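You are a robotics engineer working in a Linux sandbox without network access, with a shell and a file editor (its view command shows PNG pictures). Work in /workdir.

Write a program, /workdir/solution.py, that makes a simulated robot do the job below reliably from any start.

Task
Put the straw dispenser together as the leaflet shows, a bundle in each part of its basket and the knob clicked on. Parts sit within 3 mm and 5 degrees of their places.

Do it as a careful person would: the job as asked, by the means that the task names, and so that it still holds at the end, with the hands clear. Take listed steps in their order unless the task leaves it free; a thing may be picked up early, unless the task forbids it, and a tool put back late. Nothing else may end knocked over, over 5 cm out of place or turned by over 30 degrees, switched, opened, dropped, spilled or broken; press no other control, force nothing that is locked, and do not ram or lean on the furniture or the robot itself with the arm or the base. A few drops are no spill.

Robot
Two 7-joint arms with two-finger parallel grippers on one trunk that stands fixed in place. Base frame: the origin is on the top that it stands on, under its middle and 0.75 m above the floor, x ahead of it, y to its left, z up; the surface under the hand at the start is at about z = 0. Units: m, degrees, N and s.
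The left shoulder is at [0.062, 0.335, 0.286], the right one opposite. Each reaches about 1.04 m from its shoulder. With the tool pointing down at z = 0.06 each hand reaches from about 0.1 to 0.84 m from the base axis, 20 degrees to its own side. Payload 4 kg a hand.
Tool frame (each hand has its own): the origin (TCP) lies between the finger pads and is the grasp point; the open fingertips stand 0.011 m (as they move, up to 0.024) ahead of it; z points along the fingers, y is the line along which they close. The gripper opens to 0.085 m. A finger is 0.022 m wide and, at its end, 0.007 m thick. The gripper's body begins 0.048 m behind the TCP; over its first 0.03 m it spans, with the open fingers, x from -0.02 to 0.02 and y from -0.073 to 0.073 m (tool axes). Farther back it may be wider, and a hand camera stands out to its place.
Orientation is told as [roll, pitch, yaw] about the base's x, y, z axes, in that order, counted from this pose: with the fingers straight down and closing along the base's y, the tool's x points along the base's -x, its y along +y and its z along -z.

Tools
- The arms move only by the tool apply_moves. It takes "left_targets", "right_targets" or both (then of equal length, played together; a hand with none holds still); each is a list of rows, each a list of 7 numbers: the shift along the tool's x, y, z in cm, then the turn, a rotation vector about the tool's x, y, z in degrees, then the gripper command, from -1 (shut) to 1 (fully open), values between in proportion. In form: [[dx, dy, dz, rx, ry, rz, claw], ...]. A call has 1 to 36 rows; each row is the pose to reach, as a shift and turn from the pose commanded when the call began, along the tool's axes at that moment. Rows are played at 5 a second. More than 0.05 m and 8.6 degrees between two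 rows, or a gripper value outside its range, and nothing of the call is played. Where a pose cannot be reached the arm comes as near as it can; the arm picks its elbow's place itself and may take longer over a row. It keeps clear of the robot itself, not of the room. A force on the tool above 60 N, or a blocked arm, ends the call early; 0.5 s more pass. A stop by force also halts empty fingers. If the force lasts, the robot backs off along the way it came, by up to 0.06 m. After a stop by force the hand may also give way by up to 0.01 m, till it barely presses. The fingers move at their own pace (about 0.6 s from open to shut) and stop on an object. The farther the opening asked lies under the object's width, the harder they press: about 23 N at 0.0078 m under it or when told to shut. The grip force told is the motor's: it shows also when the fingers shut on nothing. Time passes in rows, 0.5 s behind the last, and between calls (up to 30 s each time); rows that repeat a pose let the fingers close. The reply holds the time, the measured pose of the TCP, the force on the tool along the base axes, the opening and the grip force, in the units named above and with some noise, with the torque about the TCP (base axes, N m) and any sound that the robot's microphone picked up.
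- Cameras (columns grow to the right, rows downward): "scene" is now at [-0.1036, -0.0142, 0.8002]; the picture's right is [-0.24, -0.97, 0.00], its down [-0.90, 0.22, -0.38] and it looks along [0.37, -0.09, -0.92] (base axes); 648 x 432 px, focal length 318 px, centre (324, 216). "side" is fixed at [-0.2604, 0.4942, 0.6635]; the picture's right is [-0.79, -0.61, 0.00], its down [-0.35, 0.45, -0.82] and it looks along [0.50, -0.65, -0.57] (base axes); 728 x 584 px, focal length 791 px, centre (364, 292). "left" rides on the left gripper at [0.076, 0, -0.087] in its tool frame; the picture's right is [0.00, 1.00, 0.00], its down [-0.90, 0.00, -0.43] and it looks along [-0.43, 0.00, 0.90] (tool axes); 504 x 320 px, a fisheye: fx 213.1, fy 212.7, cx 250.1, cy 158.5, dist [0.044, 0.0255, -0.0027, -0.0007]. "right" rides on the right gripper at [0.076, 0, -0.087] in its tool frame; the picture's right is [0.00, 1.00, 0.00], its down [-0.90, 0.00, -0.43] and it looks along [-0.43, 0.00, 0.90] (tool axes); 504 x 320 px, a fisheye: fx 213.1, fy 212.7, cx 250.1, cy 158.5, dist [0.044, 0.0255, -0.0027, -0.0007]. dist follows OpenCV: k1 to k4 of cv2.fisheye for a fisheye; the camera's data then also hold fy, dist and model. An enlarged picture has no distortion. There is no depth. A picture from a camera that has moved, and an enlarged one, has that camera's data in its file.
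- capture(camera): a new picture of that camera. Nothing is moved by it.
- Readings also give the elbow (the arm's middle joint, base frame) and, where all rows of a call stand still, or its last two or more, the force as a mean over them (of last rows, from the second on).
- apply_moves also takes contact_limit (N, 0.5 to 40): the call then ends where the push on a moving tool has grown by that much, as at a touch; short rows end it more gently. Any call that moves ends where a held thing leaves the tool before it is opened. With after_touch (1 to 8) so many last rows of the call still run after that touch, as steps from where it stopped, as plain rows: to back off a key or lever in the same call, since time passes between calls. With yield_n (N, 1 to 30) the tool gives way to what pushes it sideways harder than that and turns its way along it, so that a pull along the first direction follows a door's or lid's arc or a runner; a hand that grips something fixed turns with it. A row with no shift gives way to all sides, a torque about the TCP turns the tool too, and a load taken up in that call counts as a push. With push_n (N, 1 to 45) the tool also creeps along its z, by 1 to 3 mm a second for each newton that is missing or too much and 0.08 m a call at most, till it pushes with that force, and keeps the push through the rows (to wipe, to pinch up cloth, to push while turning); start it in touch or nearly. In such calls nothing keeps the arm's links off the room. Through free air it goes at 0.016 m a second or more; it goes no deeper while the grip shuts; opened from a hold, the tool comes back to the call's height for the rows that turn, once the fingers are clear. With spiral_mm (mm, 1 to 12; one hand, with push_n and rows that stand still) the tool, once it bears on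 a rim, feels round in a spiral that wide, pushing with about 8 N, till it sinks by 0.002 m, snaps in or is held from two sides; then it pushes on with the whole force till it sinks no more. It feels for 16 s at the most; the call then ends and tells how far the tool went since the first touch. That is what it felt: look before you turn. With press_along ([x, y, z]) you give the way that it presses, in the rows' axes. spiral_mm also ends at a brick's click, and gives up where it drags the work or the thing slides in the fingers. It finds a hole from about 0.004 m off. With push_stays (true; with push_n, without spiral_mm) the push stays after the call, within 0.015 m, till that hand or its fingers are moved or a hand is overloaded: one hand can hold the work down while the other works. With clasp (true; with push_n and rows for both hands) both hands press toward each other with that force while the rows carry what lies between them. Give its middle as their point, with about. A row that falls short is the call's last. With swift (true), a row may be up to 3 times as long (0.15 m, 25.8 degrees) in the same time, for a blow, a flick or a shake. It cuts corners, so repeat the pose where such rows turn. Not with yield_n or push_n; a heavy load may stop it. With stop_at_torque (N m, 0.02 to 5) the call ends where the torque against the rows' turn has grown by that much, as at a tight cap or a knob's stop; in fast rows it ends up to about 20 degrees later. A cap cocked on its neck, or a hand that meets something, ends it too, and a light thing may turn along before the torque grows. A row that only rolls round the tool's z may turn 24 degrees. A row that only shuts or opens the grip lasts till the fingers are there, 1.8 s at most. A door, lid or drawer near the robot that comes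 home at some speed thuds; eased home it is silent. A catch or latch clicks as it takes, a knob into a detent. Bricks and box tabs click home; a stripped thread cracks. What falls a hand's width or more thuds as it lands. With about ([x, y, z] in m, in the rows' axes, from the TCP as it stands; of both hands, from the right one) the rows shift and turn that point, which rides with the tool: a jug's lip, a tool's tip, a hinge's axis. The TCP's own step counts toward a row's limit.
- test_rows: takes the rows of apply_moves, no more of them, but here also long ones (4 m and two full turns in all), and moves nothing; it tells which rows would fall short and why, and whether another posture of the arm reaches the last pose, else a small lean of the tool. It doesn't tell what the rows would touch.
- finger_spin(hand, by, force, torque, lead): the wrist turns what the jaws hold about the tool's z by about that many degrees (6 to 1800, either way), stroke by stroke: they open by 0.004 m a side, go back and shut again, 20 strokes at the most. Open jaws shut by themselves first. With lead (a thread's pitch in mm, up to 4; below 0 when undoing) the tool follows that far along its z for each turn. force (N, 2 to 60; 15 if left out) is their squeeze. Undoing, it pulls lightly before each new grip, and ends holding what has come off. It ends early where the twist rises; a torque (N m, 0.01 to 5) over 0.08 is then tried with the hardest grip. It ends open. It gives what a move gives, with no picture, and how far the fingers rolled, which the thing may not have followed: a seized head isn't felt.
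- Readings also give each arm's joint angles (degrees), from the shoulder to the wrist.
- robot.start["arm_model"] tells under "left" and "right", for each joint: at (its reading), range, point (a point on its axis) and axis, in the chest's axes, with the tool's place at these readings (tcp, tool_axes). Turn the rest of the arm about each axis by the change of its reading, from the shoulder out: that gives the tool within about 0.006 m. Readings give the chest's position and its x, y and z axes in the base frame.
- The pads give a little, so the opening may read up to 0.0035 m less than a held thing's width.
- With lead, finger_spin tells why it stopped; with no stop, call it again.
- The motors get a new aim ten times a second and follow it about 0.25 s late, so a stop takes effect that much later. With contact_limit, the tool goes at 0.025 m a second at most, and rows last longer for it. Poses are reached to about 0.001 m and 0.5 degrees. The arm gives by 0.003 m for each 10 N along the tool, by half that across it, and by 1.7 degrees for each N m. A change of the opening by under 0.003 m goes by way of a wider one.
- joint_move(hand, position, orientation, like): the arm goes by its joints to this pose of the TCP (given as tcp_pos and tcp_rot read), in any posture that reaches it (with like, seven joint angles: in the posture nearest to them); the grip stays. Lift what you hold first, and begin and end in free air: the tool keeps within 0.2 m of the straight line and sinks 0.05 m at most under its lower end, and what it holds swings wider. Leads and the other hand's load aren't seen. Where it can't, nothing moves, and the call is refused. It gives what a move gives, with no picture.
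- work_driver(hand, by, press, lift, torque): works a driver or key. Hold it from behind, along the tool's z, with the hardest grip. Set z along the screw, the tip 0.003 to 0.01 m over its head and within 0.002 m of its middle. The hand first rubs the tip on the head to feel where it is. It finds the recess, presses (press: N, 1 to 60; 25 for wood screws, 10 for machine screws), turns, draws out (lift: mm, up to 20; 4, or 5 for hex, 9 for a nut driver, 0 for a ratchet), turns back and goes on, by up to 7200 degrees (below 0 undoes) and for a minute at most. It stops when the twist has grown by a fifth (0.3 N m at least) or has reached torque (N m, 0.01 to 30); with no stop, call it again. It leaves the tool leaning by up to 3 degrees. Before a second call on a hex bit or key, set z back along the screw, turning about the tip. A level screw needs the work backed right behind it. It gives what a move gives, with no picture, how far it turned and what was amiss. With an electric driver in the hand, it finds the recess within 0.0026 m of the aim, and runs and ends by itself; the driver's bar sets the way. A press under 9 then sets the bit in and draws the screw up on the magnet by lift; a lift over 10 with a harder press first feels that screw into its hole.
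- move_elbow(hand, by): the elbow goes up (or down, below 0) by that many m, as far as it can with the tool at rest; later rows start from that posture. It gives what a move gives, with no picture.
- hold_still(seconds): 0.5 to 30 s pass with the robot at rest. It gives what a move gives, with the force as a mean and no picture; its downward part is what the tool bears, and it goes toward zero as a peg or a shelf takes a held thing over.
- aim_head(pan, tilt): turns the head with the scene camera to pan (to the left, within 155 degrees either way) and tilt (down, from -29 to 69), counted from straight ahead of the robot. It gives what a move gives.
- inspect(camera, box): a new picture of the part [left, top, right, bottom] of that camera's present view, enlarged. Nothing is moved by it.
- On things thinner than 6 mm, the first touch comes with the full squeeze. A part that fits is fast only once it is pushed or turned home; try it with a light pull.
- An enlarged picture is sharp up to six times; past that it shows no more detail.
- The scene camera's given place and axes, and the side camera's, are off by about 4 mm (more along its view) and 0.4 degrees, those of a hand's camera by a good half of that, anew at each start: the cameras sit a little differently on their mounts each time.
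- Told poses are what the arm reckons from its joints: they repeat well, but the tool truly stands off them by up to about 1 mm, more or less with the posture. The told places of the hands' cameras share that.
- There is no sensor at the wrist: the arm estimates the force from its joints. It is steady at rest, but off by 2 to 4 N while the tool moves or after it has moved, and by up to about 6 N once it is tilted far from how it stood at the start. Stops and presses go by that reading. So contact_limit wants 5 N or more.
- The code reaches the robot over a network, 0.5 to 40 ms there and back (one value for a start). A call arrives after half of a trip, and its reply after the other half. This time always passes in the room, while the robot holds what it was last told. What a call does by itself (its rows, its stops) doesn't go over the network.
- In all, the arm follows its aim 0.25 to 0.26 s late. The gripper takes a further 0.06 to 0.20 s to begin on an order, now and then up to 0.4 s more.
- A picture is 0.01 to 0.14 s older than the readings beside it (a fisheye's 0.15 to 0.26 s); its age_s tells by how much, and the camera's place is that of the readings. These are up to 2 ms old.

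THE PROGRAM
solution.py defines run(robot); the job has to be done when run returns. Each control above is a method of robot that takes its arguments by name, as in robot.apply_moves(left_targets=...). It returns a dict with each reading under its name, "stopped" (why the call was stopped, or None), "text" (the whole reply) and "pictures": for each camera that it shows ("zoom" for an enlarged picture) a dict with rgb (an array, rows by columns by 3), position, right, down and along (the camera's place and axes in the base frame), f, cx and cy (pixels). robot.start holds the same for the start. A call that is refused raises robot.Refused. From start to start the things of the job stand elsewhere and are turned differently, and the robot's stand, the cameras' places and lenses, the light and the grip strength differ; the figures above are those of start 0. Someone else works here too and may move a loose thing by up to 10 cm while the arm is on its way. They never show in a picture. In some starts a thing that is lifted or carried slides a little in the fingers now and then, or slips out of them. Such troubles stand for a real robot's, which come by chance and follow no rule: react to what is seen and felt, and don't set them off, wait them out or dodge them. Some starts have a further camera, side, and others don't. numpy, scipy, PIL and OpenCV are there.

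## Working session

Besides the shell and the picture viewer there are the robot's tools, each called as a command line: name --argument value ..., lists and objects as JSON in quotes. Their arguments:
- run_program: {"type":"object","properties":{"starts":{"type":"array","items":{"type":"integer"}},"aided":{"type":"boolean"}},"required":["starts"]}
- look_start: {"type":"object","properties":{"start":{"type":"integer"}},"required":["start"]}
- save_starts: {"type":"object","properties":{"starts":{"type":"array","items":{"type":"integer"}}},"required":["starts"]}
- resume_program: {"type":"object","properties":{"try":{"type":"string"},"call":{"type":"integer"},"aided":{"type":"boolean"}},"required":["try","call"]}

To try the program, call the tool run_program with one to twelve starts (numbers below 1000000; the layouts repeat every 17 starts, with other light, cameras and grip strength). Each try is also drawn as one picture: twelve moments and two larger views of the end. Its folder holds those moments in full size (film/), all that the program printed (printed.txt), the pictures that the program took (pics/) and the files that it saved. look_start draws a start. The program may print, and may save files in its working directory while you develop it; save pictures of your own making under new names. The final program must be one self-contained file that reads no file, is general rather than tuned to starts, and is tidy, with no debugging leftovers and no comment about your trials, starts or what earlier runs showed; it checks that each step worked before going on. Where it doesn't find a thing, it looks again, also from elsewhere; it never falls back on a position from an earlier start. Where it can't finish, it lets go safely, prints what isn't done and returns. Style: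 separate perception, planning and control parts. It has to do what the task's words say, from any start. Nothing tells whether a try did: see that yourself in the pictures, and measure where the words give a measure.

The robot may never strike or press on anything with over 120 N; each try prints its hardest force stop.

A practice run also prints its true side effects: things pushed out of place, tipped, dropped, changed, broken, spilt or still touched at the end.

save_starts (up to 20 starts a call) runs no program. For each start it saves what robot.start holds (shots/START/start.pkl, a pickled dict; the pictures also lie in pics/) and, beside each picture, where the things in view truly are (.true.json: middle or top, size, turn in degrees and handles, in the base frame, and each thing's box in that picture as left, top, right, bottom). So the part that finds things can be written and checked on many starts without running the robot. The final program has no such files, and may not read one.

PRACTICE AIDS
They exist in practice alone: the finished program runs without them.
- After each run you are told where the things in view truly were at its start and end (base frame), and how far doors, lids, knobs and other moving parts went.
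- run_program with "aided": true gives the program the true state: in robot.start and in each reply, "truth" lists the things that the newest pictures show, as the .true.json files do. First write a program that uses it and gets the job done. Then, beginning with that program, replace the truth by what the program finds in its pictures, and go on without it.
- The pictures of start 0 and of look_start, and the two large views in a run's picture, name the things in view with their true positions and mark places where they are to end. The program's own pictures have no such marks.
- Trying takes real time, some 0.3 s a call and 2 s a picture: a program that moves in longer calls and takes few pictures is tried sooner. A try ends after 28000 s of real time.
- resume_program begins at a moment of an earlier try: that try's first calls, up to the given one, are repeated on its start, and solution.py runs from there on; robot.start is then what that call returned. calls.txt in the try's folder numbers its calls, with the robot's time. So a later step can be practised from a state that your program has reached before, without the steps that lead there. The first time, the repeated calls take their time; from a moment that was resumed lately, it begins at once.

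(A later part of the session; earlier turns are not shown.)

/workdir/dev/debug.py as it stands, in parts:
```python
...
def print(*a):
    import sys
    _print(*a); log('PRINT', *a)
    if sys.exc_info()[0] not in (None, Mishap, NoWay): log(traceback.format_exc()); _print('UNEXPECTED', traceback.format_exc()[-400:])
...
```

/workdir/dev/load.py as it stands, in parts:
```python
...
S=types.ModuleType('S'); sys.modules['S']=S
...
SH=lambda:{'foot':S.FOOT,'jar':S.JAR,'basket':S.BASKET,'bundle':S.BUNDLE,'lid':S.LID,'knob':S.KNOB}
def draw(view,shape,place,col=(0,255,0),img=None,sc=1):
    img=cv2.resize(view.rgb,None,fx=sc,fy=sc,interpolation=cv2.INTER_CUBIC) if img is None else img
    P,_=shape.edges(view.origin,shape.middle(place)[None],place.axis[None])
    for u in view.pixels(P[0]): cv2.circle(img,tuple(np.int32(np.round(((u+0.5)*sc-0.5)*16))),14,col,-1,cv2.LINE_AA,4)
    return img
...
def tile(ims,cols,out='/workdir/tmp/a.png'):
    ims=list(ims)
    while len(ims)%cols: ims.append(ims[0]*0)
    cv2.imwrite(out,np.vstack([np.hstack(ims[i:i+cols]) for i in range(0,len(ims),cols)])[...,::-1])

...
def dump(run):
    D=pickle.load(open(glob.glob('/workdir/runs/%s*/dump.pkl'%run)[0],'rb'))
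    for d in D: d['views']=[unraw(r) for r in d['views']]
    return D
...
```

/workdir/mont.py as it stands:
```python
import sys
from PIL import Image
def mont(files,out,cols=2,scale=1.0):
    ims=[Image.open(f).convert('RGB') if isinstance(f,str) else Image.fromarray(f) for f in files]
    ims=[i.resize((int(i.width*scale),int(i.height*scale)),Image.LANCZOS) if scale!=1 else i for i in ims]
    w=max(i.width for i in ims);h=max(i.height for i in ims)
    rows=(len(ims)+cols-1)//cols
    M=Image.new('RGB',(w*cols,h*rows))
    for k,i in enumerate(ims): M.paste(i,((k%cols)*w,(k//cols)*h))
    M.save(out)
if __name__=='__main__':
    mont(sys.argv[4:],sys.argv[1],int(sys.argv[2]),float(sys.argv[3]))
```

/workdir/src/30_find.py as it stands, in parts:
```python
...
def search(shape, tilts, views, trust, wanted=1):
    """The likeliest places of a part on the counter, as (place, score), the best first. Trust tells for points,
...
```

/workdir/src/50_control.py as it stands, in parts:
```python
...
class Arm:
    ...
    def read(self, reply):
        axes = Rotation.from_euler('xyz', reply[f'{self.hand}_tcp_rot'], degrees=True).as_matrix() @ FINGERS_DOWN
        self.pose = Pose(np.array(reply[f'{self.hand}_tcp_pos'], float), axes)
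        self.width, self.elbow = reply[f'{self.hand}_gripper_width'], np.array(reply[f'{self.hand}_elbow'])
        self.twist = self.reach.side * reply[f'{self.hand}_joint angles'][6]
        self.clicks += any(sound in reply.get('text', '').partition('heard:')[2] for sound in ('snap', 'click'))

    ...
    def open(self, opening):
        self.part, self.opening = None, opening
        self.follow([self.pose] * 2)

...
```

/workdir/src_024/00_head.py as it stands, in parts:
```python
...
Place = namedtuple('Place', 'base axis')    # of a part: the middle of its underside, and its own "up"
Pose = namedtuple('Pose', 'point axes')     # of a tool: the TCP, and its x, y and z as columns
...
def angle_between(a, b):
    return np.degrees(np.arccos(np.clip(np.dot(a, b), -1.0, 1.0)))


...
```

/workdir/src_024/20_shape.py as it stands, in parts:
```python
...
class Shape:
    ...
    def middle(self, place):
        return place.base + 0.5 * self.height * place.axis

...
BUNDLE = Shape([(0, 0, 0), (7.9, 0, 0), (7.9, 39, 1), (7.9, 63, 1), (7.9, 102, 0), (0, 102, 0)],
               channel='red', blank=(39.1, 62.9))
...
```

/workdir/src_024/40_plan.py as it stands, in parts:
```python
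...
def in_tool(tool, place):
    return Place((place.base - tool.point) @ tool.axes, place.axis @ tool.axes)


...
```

```bash
cd /workdir && f() { grep -v "survey \|joint \|elbow by" runs/025_start$1/log.txt | grep -B$3 -A$4 "$2" | cut -c1-190; echo; }; f 1728 "not to be seen in the jar" 9 22; f 1717 "met something" 10 14; f 1711 "does not sit" 16 8; grep -h "dividers" runs/02[2-5]*/log.txt | awk '{print $7}' | sort -n | awk '{a[NR]=$1} END {print NR, a[1],a[2],a[3],a[4],a[5],a[6],a[7],a[8], a[int(NR/10)], a[int(NR/2)]}'
```

```text
 493 301  94 1033 held bundle [221.0 -203.6 107.3] tilt 27.1 (err [3.0 22.4 -23.7] tilt 17) 0.60 moved [0.7 0.0 -2.5] 0.0
 496 304  94 1039 dispenser_is_there rim [208.0 -291.5 124.9] tilt 0.0 (err [1.0 -1.5 57.9] tilt 0) 0.15 moved [0.1 -1.1 -0.1]
 496 305  94 1040 held bundle [207.4 -304.6 232.3] tilt 0.2 (err [0.4 8.4 -32.7] tilt 44) 0.59 moved [-0.8 0.1 2.1] 0.0
 504 309  94 1052     apply l [206.0 -275.7 251.4] F [0.6, -0.3, -0.9] w 16.4 q [53, 32, -33, 85, 20, 41, 0] 
 509 310  94 1059     apply l [207.2 -276.6 202.6] F [0.1, 0.6, -1.0] w 16.4 q [55, 35, -30, 90, 22, 33, -2] 
 513 311  94 1069     apply l [206.8 -276.4 165.5] F [0.5, 0.5, 0.0] w 16.4 q [56, 37, -27, 93, 24, 26, -4] stopped in row 19 (left hand): touch; the commanded pose now lies on the row's lin
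 517 313  94 1078 dispenser_is_there rim [208.1 -291.7 124.9] tilt 0.0 (err [1.1 -1.7 57.9] tilt 0) 0.04 moved [0.2 -1.2 -0.1]
 520 316  94 1086 sight_dispenser rim [207.0 -292.8 125.0] tilt 0.0 (err [0.0 -1.8 58.0] tilt 1) 0.59 moved [-0.3 0.1 0.0]
 520 316  94 1086 dividers 74 0.33 [89.0]
 520 316  94 1086 PRINT bundle 3: the basket is not to be seen in the jar.
 525 320  95 1099 held bundle [327.2 -273.6 103.1] tilt 0.2 (err [8.2 14.4 -42.9] tilt 85) 0.42 moved [12.0 -0.0 -12.8] 0.0
 530 322  95 1106     apply l [344.7 -242.5 112.4] F [0.5, -0.4, -0.1] w 16.0 q [41, 49, -21, 78, -13, 42, 76] 
 589 361 100 1187 pin bundle [321.4 -284.2 6.7] tilt 89.8 (err [-0.6 0.8 -1.3] tilt 90) 0.83 2
 610 364 113 1223 plan bundle 3 left staged tilt 30 twist 100 slant 60 cost 0.08 to [188.4 -150.0 92.5]
 628 370 113 1242     apply l [357.2 -222.3 113.1] F [0.2, -0.7, -1.6] w 27.9 q [38, 49, -20, 79, -19, 45, 83] 
 630 371 113 1244     apply l [356.0 -222.6 80.8] F [-0.4, -0.6, 0.1] w 27.9 q [38, 52, -19, 80, -20, 41, 85] 
 633 375 113 1249 pick bundle [321.5 -285.9 8.9] tilt 89.8 (err [-0.5 -0.9 0.9] tilt 90) 0.84 moved [0.1 -1.7 0.8]
 638 377 113 1254     apply l [341.9 -249.9 30.4] F [0.2, 0.9, -1.2] w 27.9 q [41, 58, -20, 78, -20, 36, 85] 
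 642 381 113 1259 grip bundle 3 16.4
 657 388 114 1288 held bundle [213.2 -150.0 85.4] tilt 0.5 (err [2.2 -1.0 -0.6] tilt 1) 0.59 moved [-1.1 -0.2 3.1] 0.0
 661 390 114 1295     apply l [185.4 -150.5 92.6] F [0.6, 0.1, 0.5] w 16.4 q [99, 57, -12, 95, 68, 79, 26] 
 672 399 115 1310 pin bundle [207.6 -150.4 50.4] tilt 0.0 (err [0.6 -1.4 -0.6] tilt 0) 0.59 2
 672 400 120 1321 plan bundle 3 left direct tilt 15 twist -82 slant 15 cost 0.00 to [207.5 -298.6 154.5]
 680 403 120 1325 sight_dispenser rim [207.6 -291.5 124.3] tilt 0.0 (err [0.6 -0.5 57.3] tilt 0) 0.72 moved [-0.3 -0.2 -0.7]
 680 403 120 1325 dividers 88 0.63 [89.0]
 680 403 120 1325 ends [1.4 1.9 6.7] 0.54
 680 403 120 1325 ends [-1.7 1.3 6.0] 0.54
 688 406 120 1333     apply l [188.4 -145.1 169.4] F [0.3, -0.2, -1.8] w 27.9 q [78, 29, -7, 97, 22, 50, -83] 
 689 409 121 1336 pick bundle [207.7 -150.7 51.1] tilt 0.0 (err [0.7 -1.7 0.1] tilt 0) 0.55 moved [0.1 -0.4 0.1]
 694 411 121 1343     apply l [202.5 -149.2 111.1] F [-0.7, 0.2, 0.3] w 27.9 q [78, 35, -5, 100, 25, 42, -85] 
 698 415 121 1349 grip bundle 3 16.4
 700 417 121 1353 held bundle [193.1 -146.6 108.5] tilt 0.1 (err [1.1 -1.6 0.5] tilt 0) 0.54 moved [0.3 0.2 0.2] 0.0

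 112  50  49  304 pin jar [389.2 -147.8 27.2] tilt 90.1 (err [0.2 -0.8 -0.8] tilt 90) 0.57 2
 120  57  49  319 pin jar [389.2 -147.8 27.6] tilt 90.1 (err [0.2 -0.8 -0.4] tilt 90) 0.57 4
 145  60  67  367 plan jar right staged tilt 45 twist 9 slant 45 cost 0.60 to [222.5 322.8 54.4]
 157  63  67  382     apply r [391.2 -185.8 112.1] F [-0.6, -0.5, 1.0] w 73.9 q [-19, 36, -8, 124, -55, 49, -27] 
 158  64  67  385     apply r [391.2 -185.9 85.0] F [-0.4, 0.3, 0.2] w 73.9 q [-19, 41, -9, 124, -58, 46, -23] 
 161  68  67  390 pick jar [388.2 -147.8 28.2] tilt 90.1 (err [-0.8 -0.8 0.2] tilt 90) 0.40 moved [-1.0 0.0 0.1]
 166  70  67  396     apply r [388.2 -144.0 43.5] F [0.6, 0.6, 0.1] w 74.5 q [-16, 48, -14, 126, -69, 36, -14] stopped in row 14 (right hand): touch; the commanded pose now lies on the row's
 166  70  67  396 PRINT jar: the hand met something on its way.
 263 110 107  580 pin jar [389.1 -147.8 27.2] tilt 89.9 (err [0.1 -0.8 -0.8] tilt 90) 0.56 2
 271 117 107  596 pin jar [389.2 -148.0 27.2] tilt 90.0 (err [0.2 -1.0 -0.8] tilt 90) 0.58 4
 296 120 125  643 plan jar right staged tilt 30 twist -154 slant 60 cost 0.34 to [216.2 -259.2 72.2]
 311 126 125  668     apply l [389.5 -146.0 111.6] F [-1.5, -1.6, 0.5] w 0.0 q [36, 53, -40, 72, 34, 67, 12] 
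 313 127 125  671     apply l [390.9 -144.9 88.0] F [-0.1, -1.4, -0.3] w 0.0 q [36, 55, -40, 73, 35, 64, 12] 
 316 128 125  676     apply l [387.5 -147.2 78.9] F [-0.1, 0.2, -0.5] w 0.0 q [37, 55, -39, 74, 36, 63, 11] stopped in row 14 (left hand): touch; the commanded pose now lies on the row's lin
 320 129 125  682     apply l [388.3 -174.7 79.0] F [-1.1, 0.1, -1.2] w 0.0 q [40, 58, -38, 67, 35, 66, 11] 
 322 130 125  686 DRAGGED True jar [389.2 -164.8 28.0] tilt 90.0 (err [-4.8 -12.8 1.0] tilt 90)
 326 136 126  697 pin jar [394.5 -151.9 26.9] tilt 90.0 (err [0.5 0.1 -0.1] tilt 90) 0.61 2
 332 142 127  711 pin jar [394.4 -152.1 27.2] tilt 90.0 (err [0.4 -0.1 0.2] tilt 90) 0.60 4
 358 145 146  766 plan jar right staged tilt 30 twist -152 slant 60 cost 0.50 to [217.5 -257.0 73.7]
 368 148 146  778     apply r [398.2 -196.7 114.5] F [0.2, -0.2, 0.2] w 73.9 q [-20, 30, -22, 123, -34, 36, 123] 
 370 149 146  780     apply r [397.2 -196.6 95.0] F [0.4, -0.2, 1.3] w 73.9 q [-21, 33, -23, 124, -35, 32, 125] 
 370 151 147  783 pick jar [392.9 -151.5 28.4] tilt 90.0 (err [-1.1 0.5 1.4] tilt 90) 0.45 moved [-1.5 0.6 0.4]

 437 259  87  910     apply l [244.3 -165.0 111.8] F [-1.6, 1.2, -2.2] w 27.9 q [82, 46, 10, 77, 6, 65, -124] 
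 439 260  87  912     apply l [245.3 -165.8 87.8] F [-0.9, 1.8, 0.1] w 27.9 q [82, 48, 10, 77, 5, 63, -124] 
 442 264  87  916 pick bundle [287.5 -117.9 8.6] tilt 89.5 (err [-0.5 1.1 0.6] tilt 90) 0.74 moved [-0.5 2.3 0.3]
 446 266  87  921     apply l [254.6 -152.8 29.7] F [-2.0, 2.1, 0.1] w 27.9 q [81, 52, 10, 82, 6, 54, -124] 
 451 270  87  926 grip bundle 1 16.4
 452 272  88  931 held bundle [276.5 -129.1 67.7] tilt 93.3 (err [-1.5 0.9 0.7] tilt 90) 0.74 moved [0.1 0.2 -4.4] 3.8
 461 277  88  947 dispenser_is_there rim [205.9 -289.9 125.5] tilt 0.0 (err [-2.1 0.1 58.5] tilt 0) 0.40 moved [-1.8 0.6 0.5]
 461 278  88  949 held bundle [200.7 -303.6 235.7] tilt 0.3 (err [-1.3 0.4 0.7] tilt 177) 0.75 moved [-1.1 -0.7 1.6] 0.0
 469 282  88  960     apply l [216.1 -281.0 215.6] F [-1.5, 1.2, 3.4] w 16.0 q [32, 55, -26, 102, -91, 55, -26] 
 473 283  88  968     apply l [215.7 -281.1 165.4] F [-1.5, 1.2, 1.4] w 16.0 q [32, 60, -25, 101, -93, 54, -19] 
 476 284  88  972     apply l [215.9 -281.0 144.4] F [-2.7, 0.2, 2.1] w 16.0 q [32, 64, -25, 100, -93, 55, -17] 
 488 291  88  989 sight_dispenser rim [208.3 -289.9 125.0] tilt 0.0 (err [0.3 0.1 58.0] tilt 0) 0.80 moved [-0.2 0.2 0.0]
 488 291  88  989 dividers 61 0.72 [61.0]
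 488 291  88  989 ends [1.5 2.5 35.1] 0.73
 488 291  88  989 ends [-12.7 -7.7 32.6] 0.46
 488 291  88  989 CHECK bundle 1 False
 488 291  88  989 PRINT bundle 1: it does not sit in its place.
 557 328  96 1084 sight_dispenser rim [208.5 -289.8 124.7] tilt 0.0 (err [0.5 0.2 57.7] tilt 0) 0.80 moved [-0.2 0.2 -0.3]
 557 328  96 1084 dividers 61 0.72 [61.0]
 557 328  96 1084 ends [1.5 2.5 34.3] 0.77
 557 328  96 1084 CHECK bundle 1 False
 561 334  97 1092 pin bundle [202.2 -302.2 99.1] tilt 3.7 (err [0.2 -0.2 0.1] tilt 177) 0.45 2
 583 337 111 1130 plan bundle 1 right direct tilt 19 twist -15 slant 15 cost 1.11 to [227.2 -289.6 154.5]
 588 339 111 1136     apply r [218.1 -277.3 218.2] F [-1.9, -0.3, -0.4] w 27.9 q [-22, 4, -56, 126, 11, 69, 14] 
 590 343 111 1140 pick bundle [203.5 -301.7 98.8] tilt 3.7 (err [1.5 0.3 -0.2] tilt 177) 0.48 moved [1.2 0.5 -0.4]

183 0.33 0.53 0.55 0.55 0.60 0.60 0.62 0.63 0.64 0.72
```

```bash
cd /workdir && grep -v "survey \|joint \|elbow by" runs/025_start1728/log.txt | grep -B22 "not to be seen in the jar" | head -15 | cut -c1-190; cat > tmp/t36.py <<'E'
exec(open('dev/load.py').read())
D=[d for d in dump('025_start1728') if d['tag']=='held' and 280<d['call']<322]
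ims=[]
for d in D:
    v=d['views'][0]; p=S.Place(*d['place']); g=S.Place(*d['guess']); tool=S.Pose(*d['tool'])
    t=min((t for t in d['truth'] if t['name'].endswith('bundle')),key=lambda t:np.linalg.norm(t['centre']-tool.point))
    print(d['call'],'%.2f'%d['score'],'fit mid in tool',(S.BUNDLE.middle(p)-tool.point)@tool.axes*1000,'axis',p.axis@tool.axes,'truth mid',(t['centre']-tool.point)@tool.axes*1000,t['tilt'],'tool tilt %.0f'%S.angle_between(tool.axes[:,2],-S.UP))
    ims.append(cv2.resize(draw(v,S.BUNDLE,p),(400,400)))
tile(ims,len(ims))
E
python3 tmp/t36.py
grep -h " held " runs/02[0-5]*/log.txt | python3 -c "
import sys,re,numpy as np
n=0
for l in sys.stdin:
    m=re.search(r'held (\w+) .*err \[(\S+) (\S+) (\S+)\]',l)
    if m:
        n+=1; e=np.array([float(x) for x in m.groups()[1:4]])
        if np.linalg.norm(e)>5: print(l[:170].rstrip())
print(n)"
```

```text
 468 284  93  984 ends [0.5 -0.1 5.4] 0.58
 468 284  93  984 ends [-0.8 -0.7 4.6] 0.54
 468 285  93  985 held bundle [220.9 -202.8 108.3] tilt 27.3 (err [2.9 22.2 -23.7] tilt 17) 0.60 moved [-0.3 0.1 0.1] 0.0
 472 288  93  992 dispenser_is_there rim [208.1 -291.6 125.0] tilt 0.0 (err [1.1 -1.6 58.0] tilt 0) 0.17 moved [0.3 -0.8 -0.0]
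 472 289  93  994 held bundle [208.2 -303.9 232.0] tilt 0.3 (err [0.2 8.1 -33.0] tilt 44) 0.58 moved [-0.7 0.1 2.5] 0.0
 480 293  93 1005     apply l [205.6 -277.1 251.2] F [0.6, 1.0, -0.3] w 16.4 q [53, 32, -33, 85, 20, 41, 0] 
 484 294  93 1012     apply l [205.5 -276.8 202.5] F [0.3, 0.6, -1.0] w 16.4 q [55, 35, -30, 90, 22, 32, -2] 
 486 295  93 1017     apply l [205.9 -277.4 190.1] F [0.7, 0.3, -0.4] w 16.4 q [55, 36, -29, 91, 23, 30, -3] stopped in row 9 (left hand): touch; the commanded pose now lies on the row's lin
 490 297  93 1024 dispenser_is_there rim [207.5 -288.6 125.1] tilt 0.0 (err [0.5 1.4 58.1] tilt 0) 0.11 moved [-0.3 2.2 0.1]
 493 300  94 1031 sight_dispenser rim [207.9 -290.5 125.1] tilt 0.0 (err [0.9 -0.5 58.1] tilt 0) 0.72 moved [-0.2 -0.0 0.1]
 493 300  94 1031 dividers 88 0.64 [88.0]
 493 300  94 1031 ends [0.1 -0.1 4.7] 0.57
 493 300  94 1031 ends [-1.2 -0.5 6.1] 0.53
 493 301  94 1033 held bundle [221.0 -203.6 107.3] tilt 27.1 (err [3.0 22.4 -23.7] tilt 17) 0.60 moved [0.7 0.0 -2.5] 0.0
 496 304  94 1039 dispenser_is_there rim [208.0 -291.5 124.9] tilt 0.0 (err [1.0 -1.5 57.9] tilt 0) 0.15 moved [0.1 -1.1 -0.1]
285 0.60 fit mid in tool [-12.72   1.26  82.12] axis [ 0.46 -0.03 -0.89] truth mid [ 9.72  0.28 58.42] 17 tool tilt 0
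289 0.58 fit mid in tool [-13.46   1.38  84.65] axis [ 0.46 -0.03 -0.89] truth mid [ 8.72  0.77 58.88] 44 tool tilt 27
301 0.60 fit mid in tool [-12.77   1.39  82.14] axis [ 0.46 -0.03 -0.89] truth mid [ 9.97  0.54 58.56] 17 tool tilt 0
305 0.59 fit mid in tool [-13.53   1.53  84.26] axis [ 0.46 -0.03 -0.89] truth mid [ 8.91  0.97 59.  ] 44 tool tilt 27
320 0.42 fit mid in tool [-1.58  1.5  71.47] axis [ 0.46 -0.03 -0.89] truth mid [32.69  0.33 40.78] 85 tool tilt 27
 453 250 214  920 held bundle [272.2 92.6 98.3] tilt 2.1 (err [1.2 3.6 4.3] tilt 0) 0.59 moved [0.4 0.1 -5.2] 2.2
1120 630 269 2096 held bundle [149.5 -59.3 88.1] tilt 15.3 (err [-13.5 -7.3 41.1] tilt 147) 0.19 moved [3.2 -0.4 -14.5] 15.4
 228 152  45  553 held bundle [356.4 158.8 124.2] tilt 2.7 (err [-0.6 -2.2 5.2] tilt 0) 0.64 moved [0.0 -0.6 -5.0] 2.7
 234 157  46  565 held bundle [204.2 -172.6 234.7] tilt 0.3 (err [-0.8 -1.6 5.7] tilt 3) 0.63 moved [0.1 0.5 -0.2] 0.0
 366 238  55  789 held bundle [194.1 -195.9 240.1] tilt 4.1 (err [1.1 -3.9 7.1] tilt 1) 0.54 moved [-0.4 0.3 -7.1] 3.7
 365 219  54  744 held bundle [349.9 -187.1 238.0] tilt 1.6 (err [2.9 0.9 4.0] tilt 0) 0.66 moved [-0.0 -0.6 -3.6] 1.7
 250 157  47  551 held bundle [305.7 109.8 127.4] tilt 3.4 (err [-2.3 -3.2 7.4] tilt 0) 0.64 moved [0.6 -0.0 -7.7] 3.4
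 256 162  47  567 held bundle [196.7 -282.1 234.0] tilt 0.2 (err [2.7 -1.1 6.0] tilt 3) 0.59 moved [-1.6 0.3 0.6] 0.0
 331 203  57  690 held bundle [318.3 159.2 110.7] tilt 0.0 (err [-1.7 1.2 -6.3] tilt 1) 0.59 moved [-3.4 0.1 7.2] 0.0
 413 251  67  838 held bundle [315.8 68.5 125.9] tilt 0.9 (err [-1.2 -2.5 8.9] tilt 3) 0.50 moved [6.3 -0.4 -7.6] 0.0
 420 256  68  853 held bundle [207.5 -303.0 234.3] tilt 0.1 (err [0.5 -2.0 8.3] tilt 3) 0.49 moved [-0.2 0.2 0.4] 0.0
 353 205  82  767 held bundle [288.9 57.6 124.7] tilt 2.3 (err [-2.1 -2.4 5.7] tilt 1) 0.64 moved [0.6 0.3 -5.6] 2.3
 358 210  82  778 held bundle [239.7 -259.6 235.1] tilt 0.1 (err [-0.3 -2.6 5.1] tilt 2) 0.62 moved [0.3 -0.1 0.3] 0.0
 426 249  89  895 held bundle [306.7 167.5 107.3] tilt 0.0 (err [-6.3 -2.5 -9.7] tilt 2) 0.57 moved [-5.9 -0.5 11.0] 0.0
 487 277  99  934 held basket [309.1 308.8 99.0] tilt 41.5 (err [9.1 -23.2 -15.0] tilt 8) 0.16 moved [-35.9 -2.3 -48.0] 31.5
 479 305  78  906 held bundle [358.3 164.0 124.0] tilt 2.2 (err [0.3 3.0 4.0] tilt 0) 0.64 moved [0.1 0.5 -4.8] 2.4
 627 378 162 1312 held bundle [357.5 165.4 123.7] tilt 2.5 (err [0.5 3.4 3.7] tilt 1) 0.61 moved [-0.1 0.0 -4.1] 2.5
 349 213  72  757 held bundle [305.5 110.3 125.0] tilt 2.4 (err [-2.5 -2.7 6.0] tilt 0) 0.63 moved [0.7 -0.1 -5.7] 2.4
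 741 435 128 1370 held bundle [201.4 -281.3 243.0] tilt 2.4 (err [0.4 -2.3 5.0] tilt 0) 0.66 moved [1.0 0.8 -7.5] 2.4
 792 468 135 1444 held bundle [312.4 70.6 125.6] tilt 0.1 (err [-1.6 -2.4 9.6] tilt 2) 0.50 moved [6.5 0.8 -7.8] 0.0
 798 473 135 1456 held bundle [200.9 -299.6 234.0] tilt 0.4 (err [-2.1 -1.6 9.0] tilt 2) 0.47 moved [0.0 0.1 0.0] 0.0
 331 193  79  722 held bundle [307.3 161.4 126.1] tilt 3.1 (err [-0.7 -3.6 7.1] tilt 0) 0.60 moved [0.7 -0.1 -6.7] 3.1
 337 198  80  738 held bundle [198.5 -282.4 234.4] tilt 0.4 (err [1.5 -2.4 6.4] tilt 3) 0.63 moved [-1.1 0.9 0.8] 0.0
 397 235  90  841 held bundle [209.1 -290.8 207.1] tilt 17.2 (err [3.1 11.2 -24.9] tilt 1) 0.53 moved [-32.1 2.7 18.7] 17.0
 415 246  91  878 held bundle [257.0 -205.3 102.5] tilt 28.4 (err [10.0 18.7 -26.5] tilt 1) 0.55 moved [2.3 -0.1 5.3] 0.0
 422 253  91  894 held bundle [256.3 -204.9 103.0] tilt 27.3 (err [9.3 17.1 -27.0] tilt 1) 0.61 moved [2.2 -0.3 1.0] 1.3
 430 260  92  910 held bundle [255.5 -204.8 102.4] tilt 27.5 (err [9.5 17.2 -27.6] tilt 1) 0.61 moved [-0.1 -0.1 0.0] 0.0
 433 264  92  919 held bundle [207.0 -302.4 231.9] tilt 0.2 (err [1.0 4.6 -36.1] tilt 27) 0.55 moved [-1.3 0.5 3.4] 0.0
 459 277  93  968 held bundle [252.1 -213.4 107.3] tilt 27.3 (err [11.1 19.6 -23.7] tilt 17) 0.60 moved [10.4 -0.3 -8.8] 0.0
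 468 285  93  985 held bundle [220.9 -202.8 108.3] tilt 27.3 (err [2.9 22.2 -23.7] tilt 17) 0.60 moved [-0.3 0.1 0.1] 0.0
 472 289  93  994 held bundle [208.2 -303.9 232.0] tilt 0.3 (err [0.2 8.1 -33.0] tilt 44) 0.58 moved [-0.7 0.1 2.5] 0.0
 493 301  94 1033 held bundle [221.0 -203.6 107.3] tilt 27.1 (err [3.0 22.4 -23.7] tilt 17) 0.60 moved [0.7 0.0 -2.5] 0.0
 496 305  94 1040 held bundle [207.4 -304.6 232.3] tilt 0.2 (err [0.4 8.4 -32.7] tilt 44) 0.59 moved [-0.8 0.1 2.1] 0.0
 525 320  95 1099 held bundle [327.2 -273.6 103.1] tilt 0.2 (err [8.2 14.4 -42.9] tilt 85) 0.42 moved [12.0 -0.0 -12.8] 0.0
563
```

View /workdir/tmp/a.png

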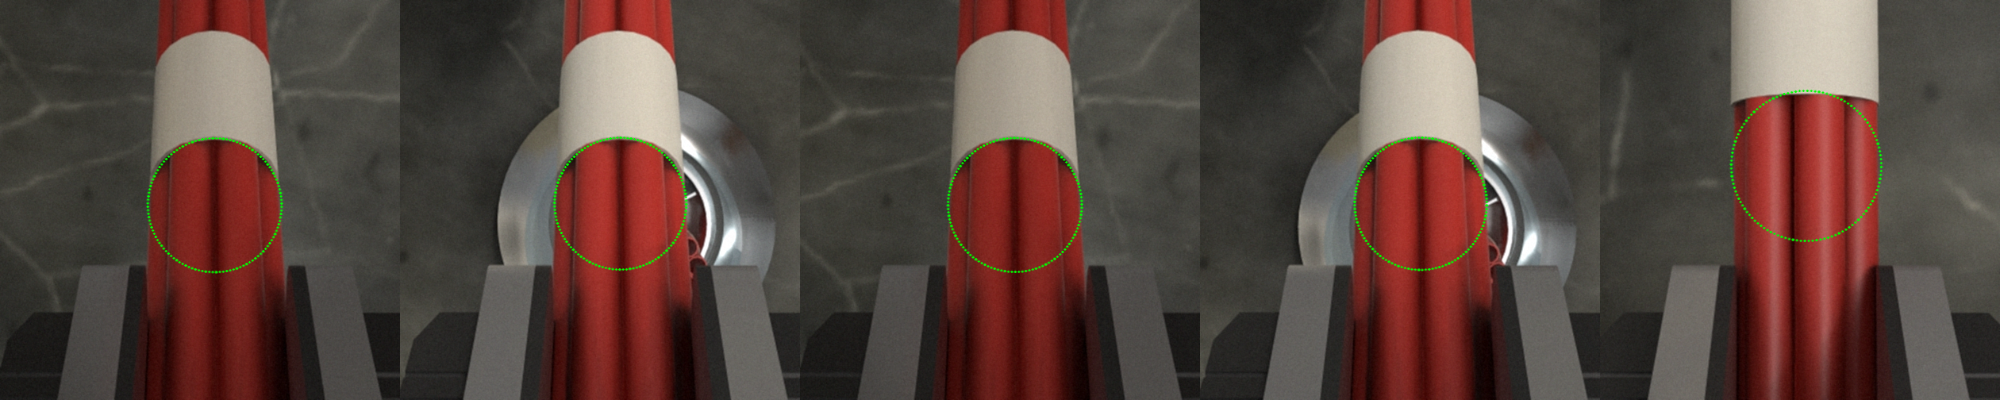

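```bash
cd /workdir && cat > tmp/t37.py <<'E'
exec(open('dev/load.py').read())
H=[]
for f in sorted(glob.glob('runs/01[6-9]*/dump.pkl')+glob.glob('runs/02*/dump.pkl')):
    try: P=pickle.load(open(f,'rb'))
    except Exception: continue
    log=[l.split() for l in open(f[:-8]+'log.txt')]; grips=[int(l[1]) for l in log if len(l)>4 and l[4]=='grip']
    last=None
    for d in P:
        if d['tag']!='held': continue
        tool=S.Pose(*d['tool']); T=[t for t in d['truth'] if t['name'].endswith(d['shape'])]
        if not T: continue
        t=min(T,key=lambda t:np.linalg.norm(t['centre']-tool.point)); g=max(c for c in grips if c<=d['call'])
        if g!=last: first=S.in_tool(tool,S.Place(*d['guess'])); last=g
        H.append(dict(run=f[5:-9],call=d['call'],grip=g,shape=d['shape'],view=d['views'][0],tool=tuple(tool),first=tuple(first),guess=d['guess'],place=d['place'],score=d['score'],truth=np.array(t['centre']),tilt=t['tilt']))
pickle.dump(H,open('tmp/held.pkl','wb')); print(len(H))
for n,sh in SH().items():
    E=[]
    for h in H:
        if h['shape']!=n: continue
        tool=S.Pose(*h['tool']); tr=(h['truth']-tool.point)@tool.axes
        E.append(np.r_[tr-sh.middle(S.Place(*h['first'])),tr-sh.middle(S.in_tool(tool,S.Place(*h['place'])))]*1000)
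        if np.linalg.norm(E[-1][:3])>3: print('  ',h['run'],h['call'],n,'true slide',E[-1][:3].round(1),'fit off',E[-1][3:].round(1),'slant %.0f'%np.degrees(np.arctan2(h['first'][1][0],-h['first'][1][2])),'%.2f'%h['score'])
    if E: print(n,len(E),'prior |err| p50/p90/p98',np.percentile(np.abs(E),[50,90,98],axis=0)[:,:3].T.round(1).tolist(),'fit',np.percentile(np.abs(E),[50,90,98],axis=0)[:,3:].T.round(1).tolist())
E
python3 tmp/t37.py | cut -c1-170
```

```text
730
   016_start31 59 jar true slide [10.2  1.2 23. ] fit off [ 0.4  0.3 -0.4] slant -0 0.46
   016_start31 63 jar true slide [10.1  0.6 23. ] fit off [ 0.5 -0.4 -0.3] slant -0 0.45
   021_start1 160 jar true slide [3.7 2.  1.9] fit off [ 1.5  2.1 -2.5] slant 60 0.47
   022_start41 72 jar true slide [-1.8  0.1 12.4] fit off [-0.5  0.  -1.2] slant -0 0.38
   025_start1717 162 jar true slide [2.6 0.5 2.3] fit off [-0.2  0.9 -0.8] slant -60 0.48
jar 127 prior |err| p50/p90/p98 [[0.5, 1.3, 3.1], [0.3, 0.8, 1.3], [0.3, 0.8, 7.5]] fit [[0.4, 0.9, 1.5], [0.5, 1.1, 1.8], [0.9, 1.4, 1.9]]
   016_start20 104 basket true slide [-1.9 -1.3  6.6] fit off [0.  0.6 0.4] slant -0 0.67
   016_start20 113 basket true slide [-1.  -1.1 10.5] fit off [ 0.2  0.7 -0.7] slant -0 0.66
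   016_start23 92 basket true slide [-0.8  1.1  3.9] fit off [ 0.7  0.6 -0.5] slant -0 0.67
   016_start23 96 basket true slide [-1.3  0.8  3.7] fit off [-0.4  0.3 -0.7] slant -0 0.68
   016_start31 97 basket true slide [ 0.4  0.4 24.2] fit off [ 1.2 -0.5  0.3] slant 0 0.65
   016_start31 101 basket true slide [ 0.3  0.2 23.7] fit off [ 0.5 -0.9 -0.3] slant 0 0.74
   019_start2 248 basket true slide [-1.3  0.3 23.5] fit off [-0.9  0.1 -0.7] slant -0 0.75
   021_start9 398 basket true slide [ 0.2 -0.3  3.6] fit off [-0.1  0.  -0.8] slant -0 0.62
   021_start9 407 basket true slide [-0.2  0.1 10.8] fit off [-0.5  0.3 -0.2] slant -0 0.70
   021_start9 415 basket true slide [-0.3 -0.3 15.7] fit off [-0.8 -0.4 -0.5] slant -0 0.70
   022_start41 106 basket true slide [ 0.8  0.3 21.5] fit off [ 0.7 -0.1 -0.9] slant -0 0.67
   022_start41 110 basket true slide [ 0.4  0.2 21.2] fit off [-0.1 -0.5 -1. ] slant -0 0.72
   025_start1733 106 basket true slide [ 0.6  0.7 21.3] fit off [ 0.3 -0.6 -0.5] slant 0 0.70
   025_start1733 164 basket true slide [ 0.8 -0.2  6.2] fit off [-0.3 -1.1 -0.7] slant -0 0.71
basket 116 prior |err| p50/p90/p98 [[0.7, 1.5, 2.0], [0.4, 1.0, 1.5], [0.3, 3.8, 22.9]] fit [[0.6, 1.4, 2.0], [0.5, 1.1, 1.3], [0.5, 1.0, 1.7]]
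   016_start28 170 bundle true slide [-3.  -1.3  0.3] fit off [-1.8  0.2  1.5] slant -15 0.60
   016_start28 175 bundle true slide [-3.1 -0.6 -0.4] fit off [-1.8 -0.   1.1] slant -15 0.59
   018_start31 231 bundle true slide [3.  0.4 0.5] fit off [-0.4  0.5  2.1] slant 15 0.55
   021_start9 630 bundle true slide [41.2 -0.5  5.4] fit off [43.3  0.1  7.3] slant -60 0.19
   022_start38 162 bundle true slide [-0.4  0.5  4.8] fit off [-0.3  0.5  0.4] slant 0 0.65
   022_start45 203 bundle true slide [-3.   0.3  0.7] fit off [ 0.4  0.2 -6.6] slant -15 0.59
   023_start52 532 bundle true slide [ 0.4 -0.5 -3.3] fit off [-2.1  0.3  2.5] slant -15 0.66
   025_start1728 246 bundle true slide [ 9.3 -0.2  0.7] fit off [ 21.3  -0.6 -26.4] slant 15 0.55
   025_start1728 253 bundle true slide [ 8.8 -0.4  0.6] fit off [ 19.5  -0.6 -27. ] slant 15 0.61
   025_start1728 260 bundle true slide [ 8.8 -0.2 -0. ] fit off [ 19.5  -0.3 -27.6] slant 15 0.61
   025_start1728 264 bundle true slide [ 8.6 -0.6  1.1] fit off [ 20.6  -1.2 -29.9] slant 15 0.55
   025_start1728 277 bundle true slide [20.8  0.1 -1.5] fit off [ 22.5  -0.2 -23.7] slant 15 0.60
   025_start1728 285 bundle true slide [20.5 -0.5 -1.4] fit off [ 22.4  -1.  -23.7] slant 15 0.60
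   025_start1728 289 bundle true slide [19.5 -0.  -1. ] fit off [ 22.2  -0.6 -25.8] slant 15 0.58
   025_start1728 301 bundle true slide [20.7 -0.2 -1.3] fit off [ 22.7  -0.9 -23.6] slant 15 0.60
   025_start1728 305 bundle true slide [19.7  0.2 -0.8] fit off [ 22.4  -0.6 -25.3] slant 15 0.59
   025_start1728 320 bundle true slide [ 43.4  -0.5 -19.1] fit off [ 34.3  -1.2 -30.7] slant 15 0.42
bundle 315 prior |err| p50/p90/p98 [[0.6, 1.9, 16.6], [0.4, 0.9, 1.3], [0.3, 1.1, 2.4]] fit [[0.9, 3.4, 21.9], [0.5, 1.2, 1.5], [1.2, 5.7, 24.8]]
lid 83 prior |err| p50/p90/p98 [[0.4, 0.9, 1.4], [0.4, 0.9, 1.2], [0.3, 0.8, 1.3]] fit [[0.4, 0.9, 1.4], [0.3, 1.0, 1.6], [0.3, 0.7, 1.1]]
   022_start46 330 knob true slide [-3.7  0.8 -1. ] fit off [-3.5 -0.6 -1.1] slant -90 0.69
   023_start55 631 knob true slide [ 0.6  0.6 -4.3] fit off [-0.7  0.7 -1.2] slant -15 0.77
knob 89 prior |err| p50/p90/p98 [[0.9, 2.1, 2.7], [0.6, 1.1, 1.6], [0.4, 1.2, 2.0]] fit [[0.6, 1.5, 2.0], [0.4, 1.0, 1.5], [1.4, 2.2, 2.4]]
```

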